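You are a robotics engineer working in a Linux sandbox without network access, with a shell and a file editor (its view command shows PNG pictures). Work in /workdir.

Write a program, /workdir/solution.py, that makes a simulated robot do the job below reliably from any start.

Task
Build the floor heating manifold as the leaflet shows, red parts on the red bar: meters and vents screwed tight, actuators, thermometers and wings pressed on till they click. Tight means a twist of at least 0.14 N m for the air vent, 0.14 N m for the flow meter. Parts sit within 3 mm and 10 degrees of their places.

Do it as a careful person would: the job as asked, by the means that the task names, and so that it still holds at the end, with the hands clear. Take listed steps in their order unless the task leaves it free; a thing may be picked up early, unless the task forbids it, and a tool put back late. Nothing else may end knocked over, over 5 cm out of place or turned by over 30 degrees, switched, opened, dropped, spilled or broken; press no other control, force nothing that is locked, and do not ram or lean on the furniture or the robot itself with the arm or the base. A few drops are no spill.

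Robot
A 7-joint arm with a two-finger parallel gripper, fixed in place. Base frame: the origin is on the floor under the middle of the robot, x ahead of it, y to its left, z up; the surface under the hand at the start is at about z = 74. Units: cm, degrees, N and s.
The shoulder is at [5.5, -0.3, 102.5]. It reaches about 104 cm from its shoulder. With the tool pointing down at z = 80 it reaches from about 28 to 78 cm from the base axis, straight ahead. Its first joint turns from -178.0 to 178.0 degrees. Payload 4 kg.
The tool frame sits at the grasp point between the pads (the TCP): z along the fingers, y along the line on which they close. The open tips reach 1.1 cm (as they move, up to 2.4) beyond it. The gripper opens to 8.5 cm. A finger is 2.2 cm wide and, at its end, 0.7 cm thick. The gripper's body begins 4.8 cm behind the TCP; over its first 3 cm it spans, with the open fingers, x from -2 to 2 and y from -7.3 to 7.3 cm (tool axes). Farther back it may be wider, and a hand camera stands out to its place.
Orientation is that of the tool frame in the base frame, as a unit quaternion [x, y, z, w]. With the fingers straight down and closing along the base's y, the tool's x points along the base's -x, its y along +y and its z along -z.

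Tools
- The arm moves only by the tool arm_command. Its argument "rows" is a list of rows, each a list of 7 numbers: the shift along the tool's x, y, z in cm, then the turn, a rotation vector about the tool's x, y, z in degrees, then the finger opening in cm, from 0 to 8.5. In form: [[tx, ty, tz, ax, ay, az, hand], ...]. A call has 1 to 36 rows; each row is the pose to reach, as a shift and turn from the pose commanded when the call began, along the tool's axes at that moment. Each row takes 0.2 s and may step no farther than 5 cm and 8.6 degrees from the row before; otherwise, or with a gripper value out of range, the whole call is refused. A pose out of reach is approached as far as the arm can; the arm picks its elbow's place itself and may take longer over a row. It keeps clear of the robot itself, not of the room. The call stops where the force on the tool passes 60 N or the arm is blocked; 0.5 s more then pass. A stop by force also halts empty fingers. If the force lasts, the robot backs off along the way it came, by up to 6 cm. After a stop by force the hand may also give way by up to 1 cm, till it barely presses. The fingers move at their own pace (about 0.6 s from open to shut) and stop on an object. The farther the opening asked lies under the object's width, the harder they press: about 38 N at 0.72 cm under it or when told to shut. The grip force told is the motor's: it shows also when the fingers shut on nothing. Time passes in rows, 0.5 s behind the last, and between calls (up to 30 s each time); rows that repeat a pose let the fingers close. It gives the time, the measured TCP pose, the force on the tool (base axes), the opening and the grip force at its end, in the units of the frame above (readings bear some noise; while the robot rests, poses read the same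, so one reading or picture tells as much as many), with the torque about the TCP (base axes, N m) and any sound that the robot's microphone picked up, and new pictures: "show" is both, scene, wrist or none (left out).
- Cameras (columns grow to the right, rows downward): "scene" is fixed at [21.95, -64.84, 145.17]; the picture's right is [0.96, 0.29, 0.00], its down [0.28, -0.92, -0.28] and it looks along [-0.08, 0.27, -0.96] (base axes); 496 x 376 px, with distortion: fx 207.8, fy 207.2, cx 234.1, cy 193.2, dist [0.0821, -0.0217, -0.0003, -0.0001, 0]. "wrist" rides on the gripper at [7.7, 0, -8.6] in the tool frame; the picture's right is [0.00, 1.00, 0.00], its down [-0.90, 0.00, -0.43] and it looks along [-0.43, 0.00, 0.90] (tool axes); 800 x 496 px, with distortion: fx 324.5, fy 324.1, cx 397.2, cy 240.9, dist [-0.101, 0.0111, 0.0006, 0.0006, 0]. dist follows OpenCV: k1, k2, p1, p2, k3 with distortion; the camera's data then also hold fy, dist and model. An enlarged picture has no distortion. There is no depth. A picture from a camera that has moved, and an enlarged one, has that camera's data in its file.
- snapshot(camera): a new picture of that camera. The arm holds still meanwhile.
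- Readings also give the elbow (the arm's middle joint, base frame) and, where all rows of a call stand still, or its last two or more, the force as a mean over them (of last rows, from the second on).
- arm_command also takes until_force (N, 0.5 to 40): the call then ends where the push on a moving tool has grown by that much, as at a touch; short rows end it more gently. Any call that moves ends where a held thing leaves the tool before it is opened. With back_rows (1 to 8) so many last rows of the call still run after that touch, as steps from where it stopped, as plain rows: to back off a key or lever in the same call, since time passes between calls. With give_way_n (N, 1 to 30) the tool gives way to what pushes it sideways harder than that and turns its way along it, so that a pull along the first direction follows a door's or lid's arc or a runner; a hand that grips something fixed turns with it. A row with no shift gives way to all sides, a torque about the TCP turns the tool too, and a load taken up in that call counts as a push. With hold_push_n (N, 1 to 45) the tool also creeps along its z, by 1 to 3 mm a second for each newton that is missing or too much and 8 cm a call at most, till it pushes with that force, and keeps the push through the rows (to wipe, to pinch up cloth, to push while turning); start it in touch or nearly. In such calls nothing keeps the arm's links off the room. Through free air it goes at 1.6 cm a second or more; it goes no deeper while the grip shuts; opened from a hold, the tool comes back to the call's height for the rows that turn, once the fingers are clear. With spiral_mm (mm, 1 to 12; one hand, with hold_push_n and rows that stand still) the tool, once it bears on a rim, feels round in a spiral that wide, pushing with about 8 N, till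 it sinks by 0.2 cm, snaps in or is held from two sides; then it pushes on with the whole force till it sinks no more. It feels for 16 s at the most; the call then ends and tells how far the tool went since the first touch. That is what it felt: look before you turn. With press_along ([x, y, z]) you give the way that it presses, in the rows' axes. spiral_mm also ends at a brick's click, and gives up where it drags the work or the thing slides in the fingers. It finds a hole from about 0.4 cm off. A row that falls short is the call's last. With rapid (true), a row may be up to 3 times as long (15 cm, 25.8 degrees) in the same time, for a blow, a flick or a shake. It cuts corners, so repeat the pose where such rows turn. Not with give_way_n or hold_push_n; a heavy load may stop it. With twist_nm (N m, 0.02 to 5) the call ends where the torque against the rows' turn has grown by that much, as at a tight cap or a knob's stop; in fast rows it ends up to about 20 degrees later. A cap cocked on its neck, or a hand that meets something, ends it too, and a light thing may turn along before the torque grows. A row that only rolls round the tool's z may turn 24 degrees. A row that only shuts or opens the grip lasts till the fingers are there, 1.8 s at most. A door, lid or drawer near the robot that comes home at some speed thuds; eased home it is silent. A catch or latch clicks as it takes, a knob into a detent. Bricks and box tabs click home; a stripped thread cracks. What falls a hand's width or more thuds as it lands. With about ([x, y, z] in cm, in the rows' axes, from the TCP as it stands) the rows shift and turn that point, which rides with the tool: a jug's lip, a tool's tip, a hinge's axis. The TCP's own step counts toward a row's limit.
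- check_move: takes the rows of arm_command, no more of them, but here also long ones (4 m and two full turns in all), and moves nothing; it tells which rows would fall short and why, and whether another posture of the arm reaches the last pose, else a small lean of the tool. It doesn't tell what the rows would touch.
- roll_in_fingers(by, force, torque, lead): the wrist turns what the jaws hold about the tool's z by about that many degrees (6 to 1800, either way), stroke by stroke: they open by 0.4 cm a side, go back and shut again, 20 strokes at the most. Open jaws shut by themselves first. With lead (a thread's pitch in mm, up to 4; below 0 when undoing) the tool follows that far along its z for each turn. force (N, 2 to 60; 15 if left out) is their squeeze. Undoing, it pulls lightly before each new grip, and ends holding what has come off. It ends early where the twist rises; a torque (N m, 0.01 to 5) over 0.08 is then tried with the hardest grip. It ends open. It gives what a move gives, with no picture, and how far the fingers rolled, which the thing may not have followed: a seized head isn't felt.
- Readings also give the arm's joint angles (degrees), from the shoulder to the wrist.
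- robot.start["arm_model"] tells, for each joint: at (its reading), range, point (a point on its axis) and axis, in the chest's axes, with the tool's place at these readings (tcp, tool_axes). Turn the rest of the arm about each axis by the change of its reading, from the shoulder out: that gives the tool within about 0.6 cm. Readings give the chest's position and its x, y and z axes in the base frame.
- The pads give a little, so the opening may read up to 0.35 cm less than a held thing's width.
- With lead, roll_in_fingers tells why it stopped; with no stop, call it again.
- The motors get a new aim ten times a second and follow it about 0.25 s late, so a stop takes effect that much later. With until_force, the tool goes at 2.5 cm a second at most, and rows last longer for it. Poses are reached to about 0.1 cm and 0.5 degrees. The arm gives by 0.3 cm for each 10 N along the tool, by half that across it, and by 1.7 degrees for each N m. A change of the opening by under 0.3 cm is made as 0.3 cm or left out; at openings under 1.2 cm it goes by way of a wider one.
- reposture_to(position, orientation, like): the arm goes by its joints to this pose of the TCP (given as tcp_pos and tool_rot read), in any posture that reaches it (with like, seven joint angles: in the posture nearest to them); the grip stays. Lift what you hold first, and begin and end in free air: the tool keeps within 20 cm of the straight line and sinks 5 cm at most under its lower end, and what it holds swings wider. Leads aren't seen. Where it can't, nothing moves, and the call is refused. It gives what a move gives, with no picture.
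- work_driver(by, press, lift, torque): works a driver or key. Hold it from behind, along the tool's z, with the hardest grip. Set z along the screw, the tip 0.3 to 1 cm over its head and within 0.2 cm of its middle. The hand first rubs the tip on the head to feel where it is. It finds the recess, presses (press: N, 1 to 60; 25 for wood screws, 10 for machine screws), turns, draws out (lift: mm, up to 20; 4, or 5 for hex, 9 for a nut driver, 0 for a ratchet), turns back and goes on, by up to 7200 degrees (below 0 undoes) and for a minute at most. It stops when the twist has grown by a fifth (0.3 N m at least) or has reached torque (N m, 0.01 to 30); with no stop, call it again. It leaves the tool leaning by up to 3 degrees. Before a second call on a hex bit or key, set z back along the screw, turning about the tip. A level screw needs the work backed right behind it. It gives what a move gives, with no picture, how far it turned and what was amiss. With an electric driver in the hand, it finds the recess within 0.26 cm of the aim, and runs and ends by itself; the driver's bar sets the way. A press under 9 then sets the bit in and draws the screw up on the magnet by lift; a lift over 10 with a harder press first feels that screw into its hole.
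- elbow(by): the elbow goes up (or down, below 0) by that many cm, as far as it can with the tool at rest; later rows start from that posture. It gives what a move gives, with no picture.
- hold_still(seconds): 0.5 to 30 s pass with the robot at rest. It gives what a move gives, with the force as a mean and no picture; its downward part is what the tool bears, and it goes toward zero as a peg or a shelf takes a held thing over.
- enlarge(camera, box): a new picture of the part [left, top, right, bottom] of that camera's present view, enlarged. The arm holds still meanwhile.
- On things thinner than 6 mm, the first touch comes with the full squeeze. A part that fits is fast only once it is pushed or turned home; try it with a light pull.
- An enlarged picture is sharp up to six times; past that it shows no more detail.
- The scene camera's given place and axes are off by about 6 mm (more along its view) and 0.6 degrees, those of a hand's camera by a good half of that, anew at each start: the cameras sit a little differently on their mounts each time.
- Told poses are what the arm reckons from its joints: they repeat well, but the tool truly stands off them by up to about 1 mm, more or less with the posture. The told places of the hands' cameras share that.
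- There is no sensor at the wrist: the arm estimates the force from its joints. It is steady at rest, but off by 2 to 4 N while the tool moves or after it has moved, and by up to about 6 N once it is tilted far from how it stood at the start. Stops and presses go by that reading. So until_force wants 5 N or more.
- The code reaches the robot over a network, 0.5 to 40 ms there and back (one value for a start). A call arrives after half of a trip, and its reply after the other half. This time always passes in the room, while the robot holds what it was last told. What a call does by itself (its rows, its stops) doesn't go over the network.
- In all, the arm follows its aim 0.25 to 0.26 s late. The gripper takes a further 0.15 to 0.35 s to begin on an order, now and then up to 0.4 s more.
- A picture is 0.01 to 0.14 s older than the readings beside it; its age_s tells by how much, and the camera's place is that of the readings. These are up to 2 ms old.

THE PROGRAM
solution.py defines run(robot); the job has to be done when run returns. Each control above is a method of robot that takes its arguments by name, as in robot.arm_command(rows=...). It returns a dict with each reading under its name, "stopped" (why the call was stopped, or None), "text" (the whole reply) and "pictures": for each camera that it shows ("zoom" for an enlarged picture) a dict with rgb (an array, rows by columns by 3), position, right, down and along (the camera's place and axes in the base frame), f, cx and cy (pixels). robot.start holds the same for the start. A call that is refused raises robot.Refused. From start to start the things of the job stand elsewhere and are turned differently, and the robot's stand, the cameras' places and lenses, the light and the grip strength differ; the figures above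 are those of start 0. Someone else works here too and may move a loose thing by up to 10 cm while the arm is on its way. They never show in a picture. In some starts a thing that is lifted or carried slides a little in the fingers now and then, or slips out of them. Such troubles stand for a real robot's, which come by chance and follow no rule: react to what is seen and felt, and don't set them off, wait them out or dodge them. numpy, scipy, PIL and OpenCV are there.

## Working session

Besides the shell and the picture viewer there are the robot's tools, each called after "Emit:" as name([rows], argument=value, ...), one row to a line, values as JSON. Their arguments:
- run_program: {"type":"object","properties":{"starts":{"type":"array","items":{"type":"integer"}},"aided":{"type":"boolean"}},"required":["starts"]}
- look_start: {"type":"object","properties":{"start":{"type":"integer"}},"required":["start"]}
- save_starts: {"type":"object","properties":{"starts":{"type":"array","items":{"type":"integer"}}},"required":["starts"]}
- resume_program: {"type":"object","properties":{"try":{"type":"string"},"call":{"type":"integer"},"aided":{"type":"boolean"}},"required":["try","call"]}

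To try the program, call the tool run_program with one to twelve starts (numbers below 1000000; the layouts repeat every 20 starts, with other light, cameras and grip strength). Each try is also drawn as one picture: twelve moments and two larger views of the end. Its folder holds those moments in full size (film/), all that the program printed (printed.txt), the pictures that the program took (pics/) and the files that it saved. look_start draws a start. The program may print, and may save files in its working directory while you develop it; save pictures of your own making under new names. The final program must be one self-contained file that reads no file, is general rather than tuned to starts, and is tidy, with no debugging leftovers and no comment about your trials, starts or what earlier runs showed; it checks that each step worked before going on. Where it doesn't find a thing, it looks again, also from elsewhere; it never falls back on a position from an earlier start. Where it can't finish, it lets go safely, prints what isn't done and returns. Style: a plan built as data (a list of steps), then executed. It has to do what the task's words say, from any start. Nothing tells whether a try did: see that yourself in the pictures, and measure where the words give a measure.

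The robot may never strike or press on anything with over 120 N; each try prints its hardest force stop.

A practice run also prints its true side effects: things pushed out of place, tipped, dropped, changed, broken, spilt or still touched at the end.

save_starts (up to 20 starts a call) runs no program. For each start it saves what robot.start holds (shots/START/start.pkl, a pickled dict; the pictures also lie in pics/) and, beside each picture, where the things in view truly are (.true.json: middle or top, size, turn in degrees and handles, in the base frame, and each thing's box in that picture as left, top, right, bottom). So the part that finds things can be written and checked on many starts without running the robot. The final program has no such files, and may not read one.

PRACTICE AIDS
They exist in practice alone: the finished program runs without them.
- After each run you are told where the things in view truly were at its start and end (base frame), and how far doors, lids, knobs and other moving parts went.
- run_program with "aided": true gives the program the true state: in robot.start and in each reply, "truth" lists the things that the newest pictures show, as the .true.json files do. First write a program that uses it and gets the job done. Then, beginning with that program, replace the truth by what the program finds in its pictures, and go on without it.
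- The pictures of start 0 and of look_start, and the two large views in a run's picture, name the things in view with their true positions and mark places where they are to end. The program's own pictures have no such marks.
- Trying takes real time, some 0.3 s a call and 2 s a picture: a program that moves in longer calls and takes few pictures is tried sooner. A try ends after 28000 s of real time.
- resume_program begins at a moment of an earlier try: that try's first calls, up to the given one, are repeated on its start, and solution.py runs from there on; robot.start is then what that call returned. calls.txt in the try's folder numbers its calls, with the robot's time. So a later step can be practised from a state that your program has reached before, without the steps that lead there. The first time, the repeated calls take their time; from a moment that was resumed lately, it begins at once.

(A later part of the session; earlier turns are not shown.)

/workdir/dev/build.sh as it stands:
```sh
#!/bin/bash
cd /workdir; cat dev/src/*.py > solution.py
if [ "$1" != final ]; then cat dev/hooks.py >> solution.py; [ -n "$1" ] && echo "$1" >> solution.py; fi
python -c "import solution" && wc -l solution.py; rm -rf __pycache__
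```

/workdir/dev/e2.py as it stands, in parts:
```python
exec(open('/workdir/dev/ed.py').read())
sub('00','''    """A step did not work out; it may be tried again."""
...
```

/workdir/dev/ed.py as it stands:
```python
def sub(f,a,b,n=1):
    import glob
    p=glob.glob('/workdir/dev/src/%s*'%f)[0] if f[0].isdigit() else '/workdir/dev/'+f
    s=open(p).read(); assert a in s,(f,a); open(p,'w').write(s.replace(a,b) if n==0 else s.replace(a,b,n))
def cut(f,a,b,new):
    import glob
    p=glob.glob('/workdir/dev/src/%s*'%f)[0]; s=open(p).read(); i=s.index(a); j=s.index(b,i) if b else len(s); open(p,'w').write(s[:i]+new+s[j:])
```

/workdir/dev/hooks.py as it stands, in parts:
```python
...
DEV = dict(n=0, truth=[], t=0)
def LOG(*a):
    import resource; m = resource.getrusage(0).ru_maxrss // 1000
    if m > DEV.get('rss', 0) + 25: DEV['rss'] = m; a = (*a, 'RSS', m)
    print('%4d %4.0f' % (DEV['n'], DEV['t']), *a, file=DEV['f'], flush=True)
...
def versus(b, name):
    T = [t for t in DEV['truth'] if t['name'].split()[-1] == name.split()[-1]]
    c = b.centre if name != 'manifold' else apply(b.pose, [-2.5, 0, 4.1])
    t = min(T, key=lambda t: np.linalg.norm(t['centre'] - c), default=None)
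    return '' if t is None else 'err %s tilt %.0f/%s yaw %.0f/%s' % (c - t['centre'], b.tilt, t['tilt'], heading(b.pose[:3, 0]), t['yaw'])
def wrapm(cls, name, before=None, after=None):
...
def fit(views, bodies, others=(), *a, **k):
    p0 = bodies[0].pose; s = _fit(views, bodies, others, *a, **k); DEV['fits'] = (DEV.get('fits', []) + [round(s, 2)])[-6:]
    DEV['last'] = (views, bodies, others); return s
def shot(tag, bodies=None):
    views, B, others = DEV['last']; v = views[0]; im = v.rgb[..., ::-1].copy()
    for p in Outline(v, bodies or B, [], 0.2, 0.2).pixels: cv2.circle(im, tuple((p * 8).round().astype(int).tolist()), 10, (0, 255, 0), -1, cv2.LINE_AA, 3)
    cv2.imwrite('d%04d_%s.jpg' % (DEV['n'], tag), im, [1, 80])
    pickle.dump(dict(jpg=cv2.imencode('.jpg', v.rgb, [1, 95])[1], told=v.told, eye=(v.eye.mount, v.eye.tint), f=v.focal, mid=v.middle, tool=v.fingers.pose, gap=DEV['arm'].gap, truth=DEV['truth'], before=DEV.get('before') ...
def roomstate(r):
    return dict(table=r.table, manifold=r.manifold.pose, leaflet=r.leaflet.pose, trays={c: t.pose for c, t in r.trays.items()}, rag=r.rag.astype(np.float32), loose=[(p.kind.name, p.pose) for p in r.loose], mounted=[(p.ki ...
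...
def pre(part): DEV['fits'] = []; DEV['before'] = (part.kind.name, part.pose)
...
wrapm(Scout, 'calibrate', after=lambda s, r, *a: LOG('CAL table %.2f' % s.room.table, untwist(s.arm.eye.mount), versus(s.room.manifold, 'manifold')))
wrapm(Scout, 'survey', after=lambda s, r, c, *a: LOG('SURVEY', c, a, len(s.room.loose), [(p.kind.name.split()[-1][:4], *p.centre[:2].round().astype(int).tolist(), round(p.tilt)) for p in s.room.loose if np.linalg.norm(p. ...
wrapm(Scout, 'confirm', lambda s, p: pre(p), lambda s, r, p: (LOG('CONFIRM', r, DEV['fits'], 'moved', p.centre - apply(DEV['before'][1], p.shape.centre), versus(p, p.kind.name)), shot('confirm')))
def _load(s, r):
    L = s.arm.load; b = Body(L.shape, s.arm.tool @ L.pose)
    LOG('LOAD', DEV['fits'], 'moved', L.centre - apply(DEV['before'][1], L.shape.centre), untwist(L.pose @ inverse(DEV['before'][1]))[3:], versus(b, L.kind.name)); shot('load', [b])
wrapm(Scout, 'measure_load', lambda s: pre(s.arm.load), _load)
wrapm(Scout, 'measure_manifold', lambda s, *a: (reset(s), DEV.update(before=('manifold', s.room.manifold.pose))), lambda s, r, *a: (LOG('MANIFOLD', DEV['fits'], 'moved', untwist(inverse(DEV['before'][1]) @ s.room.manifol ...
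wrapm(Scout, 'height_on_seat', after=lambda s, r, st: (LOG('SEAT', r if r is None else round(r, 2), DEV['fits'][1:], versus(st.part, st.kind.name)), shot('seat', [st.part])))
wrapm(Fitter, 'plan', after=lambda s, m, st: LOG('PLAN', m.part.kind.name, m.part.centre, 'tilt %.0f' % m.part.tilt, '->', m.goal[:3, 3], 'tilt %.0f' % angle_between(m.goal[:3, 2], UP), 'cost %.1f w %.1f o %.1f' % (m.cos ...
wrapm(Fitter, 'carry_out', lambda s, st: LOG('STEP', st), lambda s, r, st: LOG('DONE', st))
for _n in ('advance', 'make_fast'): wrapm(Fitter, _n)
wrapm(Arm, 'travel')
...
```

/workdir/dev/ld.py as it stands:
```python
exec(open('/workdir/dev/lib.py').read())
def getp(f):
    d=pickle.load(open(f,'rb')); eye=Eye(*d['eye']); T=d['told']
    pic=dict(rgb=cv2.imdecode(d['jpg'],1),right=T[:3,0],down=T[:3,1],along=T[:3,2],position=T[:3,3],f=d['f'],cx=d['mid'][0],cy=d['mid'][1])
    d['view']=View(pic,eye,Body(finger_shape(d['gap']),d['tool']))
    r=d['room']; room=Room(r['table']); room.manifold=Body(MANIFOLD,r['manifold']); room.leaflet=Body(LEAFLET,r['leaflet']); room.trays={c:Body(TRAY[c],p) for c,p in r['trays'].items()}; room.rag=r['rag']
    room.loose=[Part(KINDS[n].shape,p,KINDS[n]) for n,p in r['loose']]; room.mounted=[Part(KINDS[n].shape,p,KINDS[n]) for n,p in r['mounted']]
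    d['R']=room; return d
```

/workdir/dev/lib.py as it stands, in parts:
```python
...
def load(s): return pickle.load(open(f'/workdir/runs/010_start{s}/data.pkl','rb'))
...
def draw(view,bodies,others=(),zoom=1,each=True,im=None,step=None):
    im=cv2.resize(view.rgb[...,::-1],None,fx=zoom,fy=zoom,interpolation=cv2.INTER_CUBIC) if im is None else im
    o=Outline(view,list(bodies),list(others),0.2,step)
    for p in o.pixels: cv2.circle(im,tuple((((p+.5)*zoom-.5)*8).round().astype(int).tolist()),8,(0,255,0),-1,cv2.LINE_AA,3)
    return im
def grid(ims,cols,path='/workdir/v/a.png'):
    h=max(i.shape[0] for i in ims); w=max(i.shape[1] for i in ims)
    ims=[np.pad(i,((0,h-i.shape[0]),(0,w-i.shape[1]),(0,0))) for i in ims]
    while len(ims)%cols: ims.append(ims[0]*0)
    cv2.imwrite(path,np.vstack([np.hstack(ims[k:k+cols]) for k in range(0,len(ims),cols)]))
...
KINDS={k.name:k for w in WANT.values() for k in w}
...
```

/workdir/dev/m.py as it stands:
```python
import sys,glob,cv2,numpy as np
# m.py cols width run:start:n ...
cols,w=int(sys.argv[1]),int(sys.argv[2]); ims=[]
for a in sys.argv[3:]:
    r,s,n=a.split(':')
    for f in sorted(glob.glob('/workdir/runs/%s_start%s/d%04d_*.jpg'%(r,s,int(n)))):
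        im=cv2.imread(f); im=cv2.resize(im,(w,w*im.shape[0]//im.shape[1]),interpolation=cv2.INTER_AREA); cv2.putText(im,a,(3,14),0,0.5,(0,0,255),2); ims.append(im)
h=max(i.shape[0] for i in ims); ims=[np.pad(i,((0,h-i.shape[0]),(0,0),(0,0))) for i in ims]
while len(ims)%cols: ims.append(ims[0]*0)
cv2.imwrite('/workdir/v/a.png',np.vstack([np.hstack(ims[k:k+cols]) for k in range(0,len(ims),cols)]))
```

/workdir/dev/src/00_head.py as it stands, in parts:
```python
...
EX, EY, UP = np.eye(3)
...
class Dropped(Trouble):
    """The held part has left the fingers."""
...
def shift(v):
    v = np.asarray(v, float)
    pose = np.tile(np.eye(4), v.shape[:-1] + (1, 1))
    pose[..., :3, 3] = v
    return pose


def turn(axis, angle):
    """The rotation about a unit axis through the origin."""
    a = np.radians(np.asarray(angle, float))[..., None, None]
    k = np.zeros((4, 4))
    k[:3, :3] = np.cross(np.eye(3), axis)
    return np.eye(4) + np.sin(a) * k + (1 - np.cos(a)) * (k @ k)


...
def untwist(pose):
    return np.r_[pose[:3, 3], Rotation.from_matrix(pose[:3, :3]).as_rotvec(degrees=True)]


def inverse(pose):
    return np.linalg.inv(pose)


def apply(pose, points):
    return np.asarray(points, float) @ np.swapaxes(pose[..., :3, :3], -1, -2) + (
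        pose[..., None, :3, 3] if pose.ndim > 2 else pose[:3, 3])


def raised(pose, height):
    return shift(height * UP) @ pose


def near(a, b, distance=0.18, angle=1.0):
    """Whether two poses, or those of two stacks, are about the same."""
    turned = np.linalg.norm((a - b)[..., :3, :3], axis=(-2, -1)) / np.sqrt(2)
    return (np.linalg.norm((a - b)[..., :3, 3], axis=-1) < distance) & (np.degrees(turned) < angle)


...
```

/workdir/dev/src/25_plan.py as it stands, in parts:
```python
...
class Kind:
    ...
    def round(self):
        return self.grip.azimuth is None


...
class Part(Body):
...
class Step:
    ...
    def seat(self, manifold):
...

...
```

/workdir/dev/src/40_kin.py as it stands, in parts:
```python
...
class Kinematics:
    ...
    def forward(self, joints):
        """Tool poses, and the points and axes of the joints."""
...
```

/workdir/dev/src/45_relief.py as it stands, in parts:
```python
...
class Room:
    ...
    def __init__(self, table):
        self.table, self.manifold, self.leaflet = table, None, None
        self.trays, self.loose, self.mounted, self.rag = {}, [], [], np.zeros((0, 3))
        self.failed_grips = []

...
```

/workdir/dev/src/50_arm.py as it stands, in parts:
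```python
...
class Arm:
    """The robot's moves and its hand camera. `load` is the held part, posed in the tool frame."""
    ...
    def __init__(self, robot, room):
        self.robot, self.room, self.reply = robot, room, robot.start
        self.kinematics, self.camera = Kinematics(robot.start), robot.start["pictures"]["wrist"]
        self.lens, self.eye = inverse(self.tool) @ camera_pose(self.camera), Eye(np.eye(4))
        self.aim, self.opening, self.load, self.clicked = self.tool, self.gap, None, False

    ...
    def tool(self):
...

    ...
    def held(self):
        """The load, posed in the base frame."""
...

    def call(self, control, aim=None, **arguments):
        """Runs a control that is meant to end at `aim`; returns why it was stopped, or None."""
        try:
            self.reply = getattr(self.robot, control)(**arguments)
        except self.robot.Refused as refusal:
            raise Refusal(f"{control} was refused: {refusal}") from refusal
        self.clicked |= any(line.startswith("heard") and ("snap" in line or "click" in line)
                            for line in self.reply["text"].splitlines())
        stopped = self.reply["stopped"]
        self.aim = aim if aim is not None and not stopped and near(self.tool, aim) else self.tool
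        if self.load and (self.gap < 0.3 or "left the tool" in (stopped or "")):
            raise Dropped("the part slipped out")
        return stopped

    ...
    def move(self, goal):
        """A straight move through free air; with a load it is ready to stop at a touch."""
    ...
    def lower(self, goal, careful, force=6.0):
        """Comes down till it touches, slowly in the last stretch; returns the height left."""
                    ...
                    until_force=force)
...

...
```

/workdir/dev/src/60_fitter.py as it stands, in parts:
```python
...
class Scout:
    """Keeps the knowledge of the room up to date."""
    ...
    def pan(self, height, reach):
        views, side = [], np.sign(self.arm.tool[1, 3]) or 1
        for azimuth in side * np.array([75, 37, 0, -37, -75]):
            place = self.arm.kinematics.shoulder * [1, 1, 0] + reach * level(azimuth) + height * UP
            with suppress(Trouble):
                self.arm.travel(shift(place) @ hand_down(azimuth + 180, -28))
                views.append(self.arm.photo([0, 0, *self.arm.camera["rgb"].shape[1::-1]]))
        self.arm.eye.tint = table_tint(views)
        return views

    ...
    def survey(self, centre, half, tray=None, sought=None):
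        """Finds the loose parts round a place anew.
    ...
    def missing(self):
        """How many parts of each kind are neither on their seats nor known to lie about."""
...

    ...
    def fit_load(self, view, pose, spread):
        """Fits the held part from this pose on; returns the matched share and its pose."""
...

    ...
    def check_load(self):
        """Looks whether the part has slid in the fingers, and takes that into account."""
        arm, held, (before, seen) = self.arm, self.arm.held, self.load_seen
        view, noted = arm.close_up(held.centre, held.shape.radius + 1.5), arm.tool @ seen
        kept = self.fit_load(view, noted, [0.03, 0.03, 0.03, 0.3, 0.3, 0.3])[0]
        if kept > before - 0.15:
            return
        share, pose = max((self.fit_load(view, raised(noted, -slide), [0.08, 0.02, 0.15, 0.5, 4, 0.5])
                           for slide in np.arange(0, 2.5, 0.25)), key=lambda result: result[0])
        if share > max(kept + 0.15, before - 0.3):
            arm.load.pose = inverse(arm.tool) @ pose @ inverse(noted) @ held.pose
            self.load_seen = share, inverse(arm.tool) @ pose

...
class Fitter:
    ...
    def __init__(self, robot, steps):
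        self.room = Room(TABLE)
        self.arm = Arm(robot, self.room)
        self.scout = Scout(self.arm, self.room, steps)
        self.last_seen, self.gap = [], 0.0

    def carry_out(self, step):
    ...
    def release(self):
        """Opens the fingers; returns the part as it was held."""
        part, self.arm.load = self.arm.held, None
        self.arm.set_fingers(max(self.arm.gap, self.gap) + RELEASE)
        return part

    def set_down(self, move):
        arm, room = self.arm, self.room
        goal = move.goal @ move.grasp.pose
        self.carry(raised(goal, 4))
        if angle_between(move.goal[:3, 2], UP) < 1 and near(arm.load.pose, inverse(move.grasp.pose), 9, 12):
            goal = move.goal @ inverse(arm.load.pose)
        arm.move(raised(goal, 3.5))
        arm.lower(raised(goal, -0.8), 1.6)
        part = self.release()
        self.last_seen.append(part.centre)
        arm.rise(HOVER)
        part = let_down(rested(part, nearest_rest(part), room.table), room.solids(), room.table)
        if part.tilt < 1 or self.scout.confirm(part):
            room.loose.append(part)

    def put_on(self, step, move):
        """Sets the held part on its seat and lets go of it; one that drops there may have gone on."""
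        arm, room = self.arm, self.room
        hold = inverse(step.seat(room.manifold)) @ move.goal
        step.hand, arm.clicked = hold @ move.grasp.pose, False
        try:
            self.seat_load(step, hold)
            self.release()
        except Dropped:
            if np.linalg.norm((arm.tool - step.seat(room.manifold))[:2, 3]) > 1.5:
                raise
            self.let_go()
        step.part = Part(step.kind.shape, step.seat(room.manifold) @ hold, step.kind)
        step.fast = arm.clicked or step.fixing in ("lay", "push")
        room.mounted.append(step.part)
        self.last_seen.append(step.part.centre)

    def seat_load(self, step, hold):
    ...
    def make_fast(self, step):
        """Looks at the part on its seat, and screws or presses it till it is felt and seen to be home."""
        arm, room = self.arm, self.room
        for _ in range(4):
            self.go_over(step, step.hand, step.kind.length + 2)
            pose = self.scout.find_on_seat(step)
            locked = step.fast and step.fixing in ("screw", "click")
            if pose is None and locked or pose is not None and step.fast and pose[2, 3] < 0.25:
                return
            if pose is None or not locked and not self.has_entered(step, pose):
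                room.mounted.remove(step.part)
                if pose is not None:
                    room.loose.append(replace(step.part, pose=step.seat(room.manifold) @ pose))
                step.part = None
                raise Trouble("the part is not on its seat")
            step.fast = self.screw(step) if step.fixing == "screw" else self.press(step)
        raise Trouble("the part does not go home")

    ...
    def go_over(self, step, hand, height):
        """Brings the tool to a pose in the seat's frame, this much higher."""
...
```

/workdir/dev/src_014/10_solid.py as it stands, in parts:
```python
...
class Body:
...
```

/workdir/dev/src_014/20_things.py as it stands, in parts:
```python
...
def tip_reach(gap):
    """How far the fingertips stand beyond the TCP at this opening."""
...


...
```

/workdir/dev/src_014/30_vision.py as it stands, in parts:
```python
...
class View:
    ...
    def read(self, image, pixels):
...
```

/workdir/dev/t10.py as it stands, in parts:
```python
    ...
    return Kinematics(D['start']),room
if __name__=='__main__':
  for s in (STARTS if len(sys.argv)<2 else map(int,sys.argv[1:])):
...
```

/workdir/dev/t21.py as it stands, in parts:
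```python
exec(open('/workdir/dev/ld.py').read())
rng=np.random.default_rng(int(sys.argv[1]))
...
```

```bash
cd /workdir; cat > dev/e3.py <<'E'
exec(open('/workdir/dev/ed.py').read())
sub('60','        self.last_seen, self.gap = [], 0.0\n','        self.first_gap = 0.0\n')
sub('60','self.last_seen','self.room.last_seen',0)
sub('60','self.gap','self.first_gap',0)
sub('45','        self.failed_grips = []','        self.failed_grips, self.last_seen = [], []')
sub('50','''            raise Dropped("the part slipped out")''','''            self.room.last_seen.append(self.held.centre)
            raise Dropped("the part slipped out")''')
sub('60','''            self.room.last_seen.append(arm.tool[:3, 3])
            with suppress''','''            with suppress''')
sub('60','''                self.room.last_seen.append(arm.tool[:3, 3])
''','')
sub('60','''        part, self.arm.load = self.arm.held, None
''','''        part, self.arm.load = self.arm.held, None
        self.room.last_seen.append(part.centre)
''')
sub('60','''        part = self.release()
        self.room.last_seen.append(part.centre)
''','''        part = self.release()
''')
sub('60','''        room.mounted.append(step.part)
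        self.room.last_seen.append(step.part.centre)
''','''        room.mounted.append(step.part)
''')
sub('60',' < 1 and near(arm.load.pose, inverse(move.grasp.pose), 9, 12):',' < 1:')
sub('60','''            place = self.room.last_seen.pop()
            if self.scout.missing()[step.kind]:
                self.scout.survey(place, 18)
''','''            place = self.room.last_seen.pop()
            if self.scout.missing()[step.kind]:
                self.scout.survey(place, 18)
                self.room.last_seen = [other for other in self.room.last_seen if np.hypot(*(other - place)[:2]) > 6]
''')
# hooks
s=open('/workdir/dev/hooks.py').read()
i=s.index('def _load(s, r):'); j=s.index("wrapm(Scout, 'measure_manifold'")
s=s[:i]+'''def _load(tag):
    def f(s, r):
        L = s.arm.load; b = s.arm.held; seen = s.load_seen[1]
        LOG(tag, DEV['fits'][-12:], 'moved', L.centre - apply(DEV['before'][1], L.shape.centre), untwist(L.pose @ inverse(DEV['before'][1]))[3:], 'bias', apply(seen, L.shape.centre) - L.centre, versus(b, L.kind.name)); shot(tag.lower(), [Body(L.shape, s.arm.tool @ seen)])
    return f
wrapm(Scout, 'check_load', lambda s: pre(s.arm.load), _load('LOAD'))
wrapm(Scout, 'note_load', lambda s: pre(s.arm.load), _load('NOTE'))
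'''+s[j:]
i=s.index("wrapm(Scout, 'height_on_seat'"); j=s.index("wrapm(Fitter, 'plan'")
s=s[:i]+'''def _seat(s, r, st, views, least):
    b = st.part if r is None else Body(st.part.shape, st.seat(s.room.manifold) @ r)
    LOG('SEAT', r if r is None else (r[:3, 3], round(b.tilt)), len(views), 'best', max(DEV['fits']), DEV['fits'][0], versus(b, st.kind.name)); shot('seat', [b])
wrapm(Scout, 'fit_on_seat', reset, _seat)
wrapm(Scout, 'find_manifold_again', after=lambda s, r: LOG('REFOUND', versus(s.room.manifold, 'manifold')))
'''+s[j:]
s=s.replace("[round(s, 2)])[-6:]","[round(s, 2)])[-30:]").replace("after=lambda s, m, st: LOG('PLAN',","after=lambda s, m, st: m and LOG('PLAN',")
s=s.replace("after=lambda s, r, c, *a: LOG('SURVEY', c, a,","after=lambda s, r, c, *a, **k: _survey(s, c, a) or LOG('SURVEY', c, a,")
s=s.replace("'MANIFOLD', DEV['fits'],","'MANIFOLD', r, DEV['fits'],")
s=s.replace("for _n in ('advance', 'make_fast')","for _n in ('advance', 'make_fast', 'seat_load', 'put_aside')")
s+='''
_look_round = Scout.look_round
def _lr(s, *a):
    DEV['views'] = v = _look_round(s, *a); DEV['room0'] = roomstate(s.room); return v
Scout.look_round = _lr
def _survey(s, c, a):
    if len(a) < 2 and DEV.get('saved', 0) < 40:
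        DEV['saved'] = DEV.get('saved', 0) + 1
        pickle.dump(dict(views=[dict(jpg=cv2.imencode('.jpg', v.rgb, [1, 95])[1], told=v.told, eye=(v.eye.mount, v.eye.tint), f=v.focal, mid=v.middle, tool=v.fingers.pose, gap=s.arm.gap) for v in DEV['views']], truth=DEV['truth'], room=DEV['room0'], after=roomstate(s.room), centre=c, half=a[0]), open('d%04d_survey.pkl' % DEV['n'], 'wb'))
    st = DEV['step'] if 'step' in DEV else None
    if st: LOG('  TRUE', [(t['centre'], t['tilt']) for t in DEV['truth'] if t['name'].split()[-1] == st.kind.name.split()[-1]])
wrapm(Fitter, 'carry_out', lambda s, st: DEV.update(step=st))
import random
_call = Arm.call
def _forced(s, control, aim=None, **k):
    if s.load is None: DEV['phase'] = None
    elif DEV.get('phase') is None:
        R = DEV.setdefault('rng', random.Random(int(s.robot.start['pictures']['wrist']['f'] * 1000)))
        DEV['phase'] = R.choice(['rise', 'repo', 'repo', 'repo', 'repo', 'hover', 'lower']) if R.random() < DEV.get('drop', 0) else 'none'; DEV['seen'] = []
    if s.load is not None and DEV['phase'] != 'none':
        ph, seen = DEV['phase'], DEV['seen']; seen.append(control); after = 'reposture_to' in seen
        if (ph in ('rise', 'repo') and control == 'reposture_to') or (ph == 'hover' and after and seen[-2:] == ['arm_command'] * 2) or (ph == 'lower' and k.get('until_force') == 6):
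            if ph == 'repo':
                j = np.array(s.reply['joint angles']); j = j + DEV['rng'].random() * (k['like'] - j); T = s.kinematics.forward(j)[0][0]
                _call(s, control, T, position=T[:3, 3].tolist(), orientation=Rotation.from_matrix(T[:3, :3]).as_quat().tolist(), like=j.tolist())
            LOG('FORCED', ph, s.held.centre); DEV['phase'] = 'none'
            s.robot.arm_command(rows=[[0, 0, 0, 0, 0, 0, min(s.gap + 1.5, 8.5)]] * 3)
            return _call(s, 'arm_command', s.aim, rows=[[0, 0, 0, 0, 0, 0, 0]] * 2)
    return _call(s, control, aim, **k)
Arm.call = _forced
'''
open('/workdir/dev/hooks.py','w').write(s)
E
python dev/e3.py && dev/build.sh "DEV['limit']=480; DEV['drop']=0.25"
```

```text
2354 solution.py
```

Emit:
run_program(starts=[2,9], aided=true)

```text
start 2: the program ran to its end; ended at 482 s after 186 calls; force stops 0; side effects: none; picture: runs/016_start2/film.png
truly, at the start (base frame, cm): heating manifold middle [38.3, -45.5, 78.1], turned 139.0 degrees; locking ring middle [57.3, -19.5, 75.2], turned -25.0 degrees; valve insert middle [-0.1, -71.8, 76.0], turned 55.0 degrees; locking ring middle [63.4, -39.8, 74.6], turned 125.0 degrees; valve insert middle [4.0, -73.1, 76.1], turned -136.0 degrees; valve insert middle [5.1, -59.2, 76.0], turned 108.0 degrees; locking ring middle [61.7, -23.1, 75.2], turned -120.0 degrees; air vent middle [69.0, -19.9, 76.2], turned -154.0 degrees; flow meter middle [58.8, -12.2, 75.7], turned 101.0 degrees; pipe thermometer middle [53.3, -27.4, 76.0], turned 42.0 degrees; air vent middle [3.2, -66.1, 76.2], turned 32.0 degrees; pipe thermometer middle [10.9, -51.4, 76.0], turned 92.0 degrees; valve actuator middle [9.2, -78.5, 77.4], turned -136.0 degrees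; valve wing middle [28.2, -73.9, 74.9], turned 178.0 degrees; valve actuator middle [20.9, -66.4, 76.6], turned 20.0 degrees; flow meter middle [70.0, -32.4, 75.2], turned 120.0 degrees
truly, at the end (base frame, cm): heating manifold middle [38.3, -45.5, 78.1], turned 139.0 degrees; locking ring middle [57.3, -19.5, 75.2], turned -25.0 degrees; valve insert middle [-0.1, -71.8, 76.0], turned 55.0 degrees; locking ring middle [63.4, -39.8, 74.6], turned 125.0 degrees; valve insert middle [4.0, -73.1, 76.1], turned -136.0 degrees; valve insert middle [5.1, -59.2, 76.0], turned 108.0 degrees; locking ring middle [61.7, -23.1, 75.2], turned -120.0 degrees; air vent middle [69.0, -19.9, 76.2], turned -154.0 degrees; flow meter middle [43.5, -43.4, 84.0], turned 23.0 degrees; pipe thermometer middle [53.3, -27.4, 76.0], turned 42.0 degrees; air vent middle [3.2, -66.1, 76.2], turned 32.0 degrees; pipe thermometer middle [10.9, -51.4, 76.0], turned 92.0 degrees; valve actuator middle [9.2, -78.5, 77.4], turned -136.0 degrees; valve wing middle [28.2, -73.9, 74.9], turned 178.0 degrees; valve actuator middle [20.9, -66.4, 76.6], turned 20.0 degrees; flow meter middle [60.1, -14.0, 77.6], turned 19.0 degrees
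CRASH f.robot, control)(**arguments)
                 ~~~~~~~~~~~~~~~~~~~~~~~~~~~~^^^^^^^^^^^^^
  File "solution.py", line 2251, in f
    if DEV['t'] > DEV.get('limit', 3500): raise TimeoutError('dev limit')
                                          ^^^^^^^^^^^^^^^^^^^^^^^^^^^^^^^
TimeoutError: dev limit

start 9: the program ran to its end; ended at 483 s after 186 calls; force stops 0; side effects: heat meter0 is still touched; picture: runs/016_start9/film.png
truly, at the start (base frame, cm): heating manifold middle [54.6, -13.5, 78.1], turned -91.0 degrees; locking ring middle [59.1, 14.3, 75.2], turned -170.0 degrees; valve insert middle [44.6, -56.1, 76.0], turned -179.0 degrees; locking ring middle [60.3, 26.0, 75.2], turned 62.0 degrees; valve insert middle [59.7, -42.2, 76.0], turned -173.0 degrees; valve insert middle [71.9, -39.4, 75.4], turned -102.0 degrees; locking ring middle [71.7, 12.8, 74.6], turned 123.0 degrees; air vent middle [52.7, 22.2, 76.2], turned -95.0 degrees; flow meter middle [52.9, 15.5, 75.8], turned -113.0 degrees; pipe thermometer middle [43.2, 13.7, 76.0], turned 24.0 degrees; air vent middle [55.2, -48.8, 76.2], turned 80.0 degrees; pipe thermometer middle [49.3, -34.7, 76.0], turned 53.0 degrees; valve actuator middle [64.8, -54.9, 76.6], turned 74.0 degrees; valve wing middle [45.1, -43.2, 75.5], turned 33.0 degrees; valve actuator middle [63.0, -37.5, 77.4], turned -90.0 degrees; flow meter middle [65.6, 20.8, 75.9], turned -158.0 degrees
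truly, at the end (base frame, cm): heating manifold middle [54.6, -13.5, 78.1], turned -91.0 degrees; locking ring middle [58.7, 12.1, 75.2], turned -143.0 degrees; valve insert middle [44.6, -56.1, 76.0], turned -179.0 degrees; locking ring middle [59.3, 27.2, 75.2], turned 22.0 degrees; valve insert middle [59.7, -42.2, 76.0], turned -173.0 degrees; valve insert middle [71.9, -39.4, 75.4], turned -102.0 degrees; locking ring middle [71.7, 12.8, 74.6], turned 123.0 degrees; air vent middle [52.7, 22.2, 76.2], turned -95.0 degrees; flow meter middle [53.9, 28.6, 92.3], turned -99.0 degrees; pipe thermometer middle [43.2, 13.7, 76.0], turned 24.0 degrees; air vent middle [55.2, -48.8, 76.2], turned 80.0 degrees; pipe thermometer middle [49.3, -34.7, 76.0], turned 53.0 degrees; valve actuator middle [64.8, -54.9, 76.6], turned 74.0 degrees; valve wing middle [45.1, -43.2, 75.5], turned 33.0 degrees; valve actuator middle [63.0, -37.5, 77.4], turned -90.0 degrees; flow meter middle [65.4, 20.9, 75.9], turned 158.0 degrees
CRASH f.robot, control)(**arguments)
                 ~~~~~~~~~~~~~~~~~~~~~~~~~~~~^^^^^^^^^^^^^
  File "solution.py", line 2251, in f
    if DEV['t'] > DEV.get('limit', 3500): raise TimeoutError('dev limit')
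                                          ^^^^^^^^^^^^^^^^^^^^^^^^^^^^^^^
TimeoutError: dev limit
```

```bash
cd /workdir; for s in 2 9; do grep -v "   \. " runs/016_start$s/log.txt | grep -v "^ *File\|^    " | sed -E 's/ +/ /g; s/\[ /[/g; s/ \]/]/g' | cut -c1-210 | head -48; done
```

```text
 26 62 CAL table 73.98 [0.04 -0.13 -0.73 -0.09 0.32 0.06] err [0.07 -0. -0.02] tilt 0/0 yaw 139/139.0
 32 81 SURVEY [55.53 -21.54 74.73] (25, 1) 9 [('ther', 53, -27, 0), ('vent', 69, -20, 90), ('mete', 70, -32, 97), ('wing', 56, -7, 101), ('mete', 50, -22, 97), ('mete', 59, -12, 97), ('ring', 57, -19, 0), ('rin
 38 98 SURVEY [9.86 -67.57 74.73] (25, 2) 18 [('actu', 21, -66, 90), ('actu', 19, -71, 90), ('actu', 9, -78, 0), ('vent', 3, -66, 90), ('ther', 11, -51, 0), ('wing', 28, -74, 101), ('inse', 0, -72, 0), ('inse',
 38 98 STEP flow meter at -5 cm on the red bar
 38 98 PLAN flow meter [58.92 -12.13 75.7] tilt 97 -> [60.19 -14. 74.58] tilt 0 cost 27.8 w 2.4 o 4.0 lean -42 54 RSS 289
 42 114 CONFIRM True [0.95] moved [0.02 -0.03 0.] err [0.14 0.04 0.] tilt 97/97 yaw 133/101.0
 46 120 NOTE [0.99] moved [0. 0. 0.] [-0. 0. 0.] bias [0.06 -0. -0.13] err [0.06 0.03 0.] tilt 97/97 yaw 133/101.0
 51 134 LOAD [0.88] moved [0. 0. 0.] [-0. 0. 0.] bias [0.06 -0. -0.13] err [0.03 0.04 0.] tilt 0/1 yaw -20/54.0
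 55 141 PLAN flow meter [60.23 -14.02 77.63] tilt 0 -> [43.54 -43.38 80.93] tilt 0 cost 2.3 w 2.4 o 4.0 lean 0 0
 60 152 CONFIRM True [0.97] moved [0.04 0.06 0.] err [0.06 0.04 0.03] tilt 0/0 yaw -20/54.0
 64 158 NOTE [0.95] moved [0. 0. 0.] [-0. 0. 0.] bias [0.12 -0.05 -0.19] err [0.07 -0.04 -0.07] tilt 0/0 yaw -20/54.0
 68 162 LOAD [0.96] moved [0. 0. 0.] [-0. 0. 0.] bias [0.12 -0.05 -0.19] err [0.06 -0.03 0.02] tilt 0/0 yaw -56/18.0
 69 162 MANIFOLD True [0.85, 0.85] moved [-0.01 0.01 0.01] err [0.06 -0.02 -0.02] tilt 0/0 yaw 139/139.0
 74 168 MANIFOLD True [0.92, 0.92] moved [0.02 0. 0.05] err [0.05 -0. -0.02] tilt 0/0 yaw 139/139.0
 75 168 SEAT (array([-0.02, 0.02, 0.62]), 0) 1 best 0.89 0.64 err [0.02 0. 0.01] tilt 0/0 yaw -56/18.0
 109 342 MANIFOLD True [0.95, 0.95] moved [0.06 -0.04 0.13] err [0.03 0.07 -0.02] tilt 0/0 yaw 139/139.0
 110 342 SEAT (array([-0.02, 0. , -0.11]), 0) 1 best 0.89 0.89 err [0.01 0.09 -0.12] tilt 0/0 yaw -56/23.0
 110 342 DONE flow meter at -5 cm on the red bar
 110 342 STEP flow meter at 0 cm on the red bar
 110 342 PLAN flow meter [49.55 -21.68 75.68] tilt 97 -> [60.2 -13.99 74.58] tilt 0 cost 29.8 w 2.4 o 4.0 lean -36 59
 115 348 CONFIRM True [0.97] moved [0.04 -0.03 0.] err [-20.41 10.68 0.48] tilt 97/97 yaw 110/120.0
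 119 354 NOTE [0.99] moved [0. 0. 0.] [0. -0. 0.] bias [0.06 -0.02 -0.15] err [-20.41 10.68 0.48] tilt 97/97 yaw 110/120.0
 124 368 LOAD [0.94] moved [0. 0. 0.] [0. -0. 0.] bias [0.06 -0.02 -0.15] err [-9.77 18.43 6.45] tilt 0/97 yaw -60/120.0
 128 375 PLAN flow meter [60.18 -14. 77.63] tilt 0 -> [39.72 -40.02 80.93] tilt 0 cost 6.2 w 2.4 o 4.0 lean 0 0
 133 387 CONFIRM True [0.92] moved [0.02 0.01 0.] err [-9.8 18.42 2.43] tilt 0/97 yaw -60/120.0
 136 392 NOTE [0.95] moved [0. 0. 0.] [-0. -0. -0.] bias [0.15 -0.05 -0.19] err [-9.8 18.41 2.43] tilt 0/97 yaw -60/120.0
 139 396 FORCED repo [47.31 -33.91 90.99]
 141 398 TROUBLE in travel : the part slipped out
 150 413 TRUE [([43.5, -43.4, 84.0], 0), ([70.0, -32.4, 75.2], 97)]
 150 413 SURVEY [47.32 -33.9 90.99] (18,) 17 [('vent', 69, -20, 90), ('mete', 70, -32, 97), ('ring', 63, -40, 1), ('ther', 53, -27, 0), ('mete', 44, -37, 76), ('ring', 57, -19, 0), ('ring', 62, -23, 0)]
 150 413 PLAN flow meter [70.03 -32.31 75.09] tilt 97 -> [59.37 -11.09 76.08] tilt 97 cost 36.5 w 6.2 o 7.8 lean 12 12
 154 421 CONFIRM True [0.75] moved [0.01 -0.03 -0.] err [0.04 0.05 -0.11] tilt 97/97 yaw 137/120.0
 158 428 NOTE [0.96] moved [0. 0. 0.] [0. -0. 0.] bias [0.14 -0.1 -0.23] err [0.03 0.03 -0.11] tilt 97/96 yaw 137/122.0
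 163 439 LOAD [0.95] moved [0. 0. 0.] [0. -0. 0.] bias [0.14 -0.1 -0.23] err [0.04 0.03 -0.11] tilt 97/96 yaw 16/2.0
 168 446 CONFIRM True [0.33, 0.96] moved [0.42 0.07 0.] err [0.05 -0.03 -0.1] tilt 97/97 yaw 14/6.0
 168 446 PLAN flow meter [60.65 -13.93 75.7] tilt 97 -> [60.19 -14. 74.58] tilt 0 cost 27.8 w 2.4 o 4.0 lean -37 59
 173 457 CONFIRM True [0.93] moved [-0.03 0.03 0.] err [0.02 -0. -0.1] tilt 97/97 yaw 14/6.0
 177 463 NOTE [0.96] moved [0. 0. 0.] [0. -0. -0.] bias [0.11 -0.08 -0.23] err [0.01 -0. -0.] tilt 97/97 yaw 14/6.0
 182 477 LOAD [0.95] moved [0. 0. 0.] [0. -0. -0.] bias [0.11 -0.08 -0.23] err [0.01 -0.05 0.02] tilt 0/0 yaw -20/27.0
 183 478 FORCED lower [60.22 -14.05 81.13]
 185 480 CRASH Traceback (most recent call last):
TimeoutError: dev limit

 185 480 END cpu 36 rss 291
 25 63 CAL table 73.98 [0.25 0.02 0.43 -0.12 0.16 -0.1] err [-0.08 -0.06 -0.02] tilt 0/0 yaw -91/-91.0
 31 77 SURVEY [54.45 21.01 74.73] (25, 1) 9 [('vent', 53, 22, 90), ('ther', 43, 14, 0), ('mete', 66, 21, 88), ('mete', 63, 32, 97), ('wing', 45, 30, 101), ('mete', 53, 15, 97), ('ring', 60, 26, 0), ('ring', 59,
 37 95 SURVEY [55.51 -45.56 74.73] (25, 2) 18 [('actu', 64, -48, 90), ('actu', 65, -55, 90), ('actu', 63, -38, 0), ('vent', 55, -49, 90), ('ther', 49, -35, 0), ('wing', 45, -43, 101), ('inse', 72, -39, 0), ('in
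 37 95 STEP flow meter at -5 cm on the red bar
 37 95 PLAN flow meter [63.15 31.71 75.69] tilt 97 -> [56.7 26.72 76.06] tilt 97 cost 31.2 w 2.4 o 4.0 lean 0 0
 41 111 CONFIRM True [0.9] moved [-0.03 -0. 0.] err [-2.48 10.91 -0.21] tilt 97/88 yaw -110/-158.0
 45 117 NOTE [0.92] moved [0. 0. 0.] [-0. -0. -0.] bias [0.04 0.05 -0.06] err [-2.29 10.78 -0.21] tilt 97/88 yaw -110/158.0
 50 124 LOAD [0.9] moved [0. 0. 0.] [-0. -0. -0.] bias [0.04 0.05 -0.06] err [-10.1 8.51 3.75] tilt 97/88 yaw -151/158.0
 55 131 CONFIRM True [0.89] moved [0.01 -0.04 -0.] err [-10.09 8.44 -0.21] tilt 97/88 yaw -151/158.0
 55 131 PLAN flow meter [55.31 29.34 75.69] tilt 97 -> [55.29 29.4 74.58] tilt 0 cost 27.0 w 2.4 o 4.0 lean -47 49
 60 144 CONFIRM True [0.92] moved [0.06 -0.07 0.] err [-10.03 8.37 -0.21] tilt 97/88 yaw -152/158.0
 64 150 NOTE [0.97] moved [0. 0. 0.] [0. 0. -0.] bias [-0.02 -0.02 -0.06] err [-10.05 8.36 -0.21] tilt 97/88 yaw -152/158.0
 66 152 REFUSED reposture_to it found no way there; nothing moved {'position': array([54.5, 30.5, 84.]), 'orientation': array([0.8, -0.4, 0.4, 0.2]), 'like': array([54.9, 60.2, 0. , 68.1, 47. , 79.1, -131.5])}
 67 153 REFUSED reposture_to it found no way there; nothing moved {'position': array([54.5, 30.5, 87.]), 'orientation': array([0.8, -0.4, 0.4, 0.2]), 'like': array([54.9, 57.5, 0. , 67.7, 46.6, 81.2, -129.2])}
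 68 154 REFUSED reposture_to it found no way there; nothing moved {'position': array([54.5, 30.5, 91.]), 'orientation': array([0.8, -0.4, 0.4, 0.2]), 'like': array([54.9, 54.3, 0. , 66.5, 46.2, 84.3, -126.])}
 73 168 LOAD [0.38, 0.57, 0.44, 0.45, 0.43, 0.48, 0.34, 0.57, 0.53, 0.49, 0.35] moved [0. 0. 0.] [0. 0. -0.] bias [-0.02 -0.02 -0.06] err [-10.15 8.53 5.68] tilt 0/88 yaw 20/158.0
 77 175 PLAN flow meter [55.32 29.37 77.63] tilt 0 -> [49.57 -10.95 80.93] tilt 0 cost 2.2 w 2.4 o 4.0 lean 0 0
 82 187 CONFIRM True [0.76] moved [-0.16 0. 0.] err [-10.24 8.47 1.73] tilt 0/88 yaw 20/158.0
 86 193 NOTE [0.9] moved [0. 0. 0.] [0. -0. 0.] bias [0.14 -0. -0.14] err [-10.23 8.47 1.73] tilt 0/88 yaw 20/158.0
 90 198 LOAD [0.97] moved [0. 0. 0.] [0. -0. 0.] bias [0.14 -0. -0.14] err [-3.32 -26.52 12.94] tilt 0/97 yaw -61/-113.0
 91 198 MANIFOLD True [0.93, 0.93] moved [-0.04 -0.01 0.02] err [-0.1 -0.02 -0.02] tilt 0/0 yaw -91/-91.0
 96 204 MANIFOLD True [0.94, 0.94] moved [0.04 0.05 0.] err [-0.04 -0.06 -0.02] tilt 0/0 yaw -91/-91.0
 97 204 SEAT (array([0.01, 0.02, 0.73]), 0) 1 best 0.95 0.74 err [-3.27 -26.47 8.92] tilt 0/97 yaw -61/-113.0
 132 380 MANIFOLD True [0.93, 0.93] moved [-0. -0.04 0.01] err [-0.08 -0.06 -0.02] tilt 0/0 yaw -91/-91.0
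 133 380 SEAT (array([0.01, 0.03, 0.1]), 0) 1 best 0.98 0.96 err [-3.3 -26.47 8.29] tilt 0/97 yaw -61/-113.0
 133 380 DONE flow meter at -5 cm on the red bar
 133 380 STEP flow meter at 0 cm on the red bar
 133 380 PLAN flow meter [52.84 15.45 75.71] tilt 97 -> [52.49 28.69 74.58] tilt 0 cost 31.4 w 2.4 o 4.0 lean -37 59
 138 390 CONFIRM True [0.95] moved [0.05 -0.06 0.] err [-0.01 -0.11 -0.09] tilt 97/97 yaw -108/-113.0
 142 396 NOTE [0.96] moved [0. 0. 0.] [-0. 0. -0.] bias [0.11 -0.03 -0.16] err [-0. 0.01 0.01] tilt 97/97 yaw -108/-114.0
 145 408 FORCED repo [59.35 25.2 86.02]
 147 411 TROUBLE in travel : the part slipped out
 156 426 TRUE [([54.9, 14.7, 75.7], 97), ([65.4, 20.9, 75.9], 88)]
 156 426 SURVEY [59.36 25.22 85.94] (18,) 17 [('ther', 43, 14, 0), ('vent', 53, 22, 90), ('mete', 65, 21, 88), ('wing', 45, 30, 101), ('mete', 55, 15, 97), ('ring', 72, 13, 0), ('ring', 59, 12, 0), ('ring', 59,
 156 426 PLAN flow meter [54.87 14.67 75.71] tilt 97 -> [53.89 28.7 74.58] tilt 0 cost 28.8 w 2.4 o 4.0 lean -37 59
 159 435 CONFIRM True [0.99] moved [-0.02 0.02 0.] err [-0.05 -0. 0.01] tilt 97/97 yaw 69/-121.0
 163 441 NOTE [0.96] moved [0. 0. 0.] [-0. -0. 0.] bias [0.06 0.04 -0.14] err [0.04 -0.04 0.01] tilt 97/97 yaw 69/-121.0
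 168 456 LOAD [0.85] moved [0. 0. 0.] [-0. -0. 0.] bias [0.06 0.04 -0.14] err [0.02 0.01 -0.02] tilt 0/1 yaw 20/-99.0
 172 463 PLAN flow meter [53.86 28.7 77.63] tilt 0 -> [49.47 -15.95 80.93] tilt 0 cost 6.4 w 2.4 o 4.0 lean 0 0
 177 474 CONFIRM True [0.88] moved [-0.09 -0.1 0.] err [-0.12 -0.1 0.03] tilt 0/0 yaw 20/-99.0
 181 480 NOTE [0.9] moved [0. 0. 0.] [0. -0. 0.] bias [0.14 0.01 -0.14] err [-0.1 -0.04 -0.07] tilt 0/0 yaw 20/-99.0
 182 481 CRASH Traceback (most recent call last):
TimeoutError: dev limit

 182 481 END cpu 42 rss 290
```

```bash
cd /workdir; python dev/m.py 3 520 016:9:64 016:9:73 016:9:82 016:9:97 016:2:75 016:2:110
```

```text
(no output)
```

View /workdir/v/a.png

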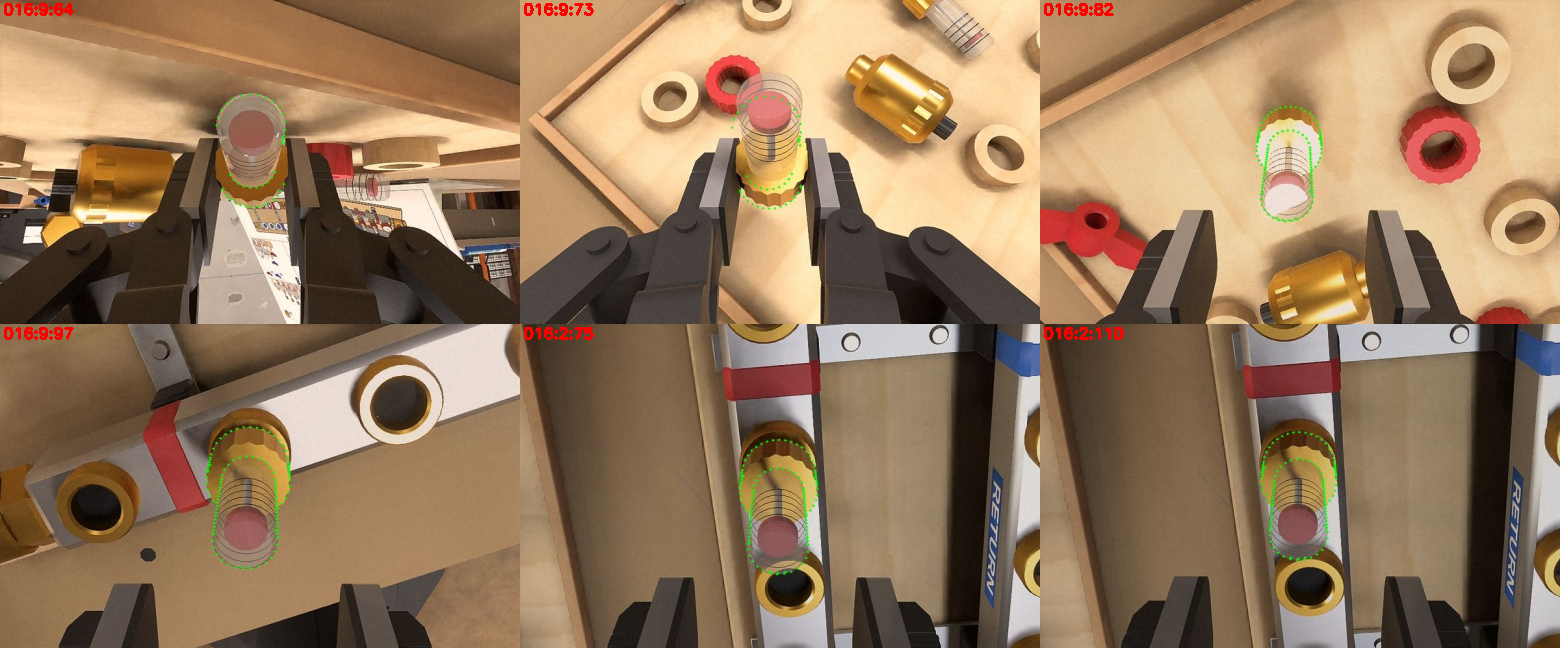

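```bash
cd /workdir; cat > dev/e4.py <<'E'
exec(open('/workdir/dev/ed.py').read())
cut('60','        share, pose = max((self.fit_load','        if share > max(kept','''        pads = arm.tool @ shift((tip_reach(arm.gap) - 0.5) * UP)
        ratings = []
        for slide, pivot in product(np.arange(0, 2.5, 0.3), (0, 8, -8, 16, -16)):
            guess = raised(pads @ turn(EY, pivot) @ inverse(pads) @ noted, -slide)
            share, pose = self.fit_load(view, guess, [0.1, 0.02, 0.1, 0.5, 4, 0.5])
            ratings.append((share - 0.03 * slide - 0.004 * abs(pivot), pose))
        share, pose = max(ratings, key=lambda rating: rating[0])
''')
sub('60','''        for _ in range(4):
            self.go_over(step, step.hand, step.kind.length + 2)
''','''        for attempt in range(4):
            self.go_over(step, step.hand, step.kind.length + 2)
''')
sub('60','''            if pose is None and locked or pose is not None and step.fast and pose[2, 3] < 0.25:
                return
''','''            seen_home = pose is not None and pose[2, 3] < 0.3
            if step.fast and seen_home or locked and (pose is None or attempt > 1):
                return
''')
E
python dev/e4.py; cat > dev/t22.py <<'E'
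exec(open('/workdir/dev/ld.py').read())
class A: pass
def redo(fn,fl):
    a=getp(fn); b=getp(fl); k=KINDS[a['before'][0]]; arm=A(); sc=Scout(arm,a['R'],[])
    arm.load=Part(k.shape,a['before'][1],k)
    for d,f in((a,sc.note_load),(b,sc.check_load)):
        arm.tool=d['tool']; arm.gap=d['gap']; arm.held=replace(arm.load,pose=arm.tool@arm.load.pose); arm.close_up=lambda *x:d['view']; sc.room=d['R']; t=time.time(); f(); print(sc.load_seen[0],untwist(arm.load.pose@inverse(a['before'][1])),time.time()-t)
    return draw(b['view'],[Body(k.shape,arm.tool@sc.load_seen[1])])
if __name__=='__main__': grid([redo('runs/016_start9/d0064_note.pkl','runs/016_start9/d0073_load.pkl')],1)
E
python dev/t22.py; dev/build.sh "DEV['limit']=3600; DEV['drop']=0.1"
```

```text
0.9456521739130435 [-0. -0.  0.  0.  0. -0.] 0.15215182304382324
0.8072857142857143 [ 0.18  0.04  0.16  0.15 -5.46  0.2 ] 1.6745941638946533
2360 solution.py
```

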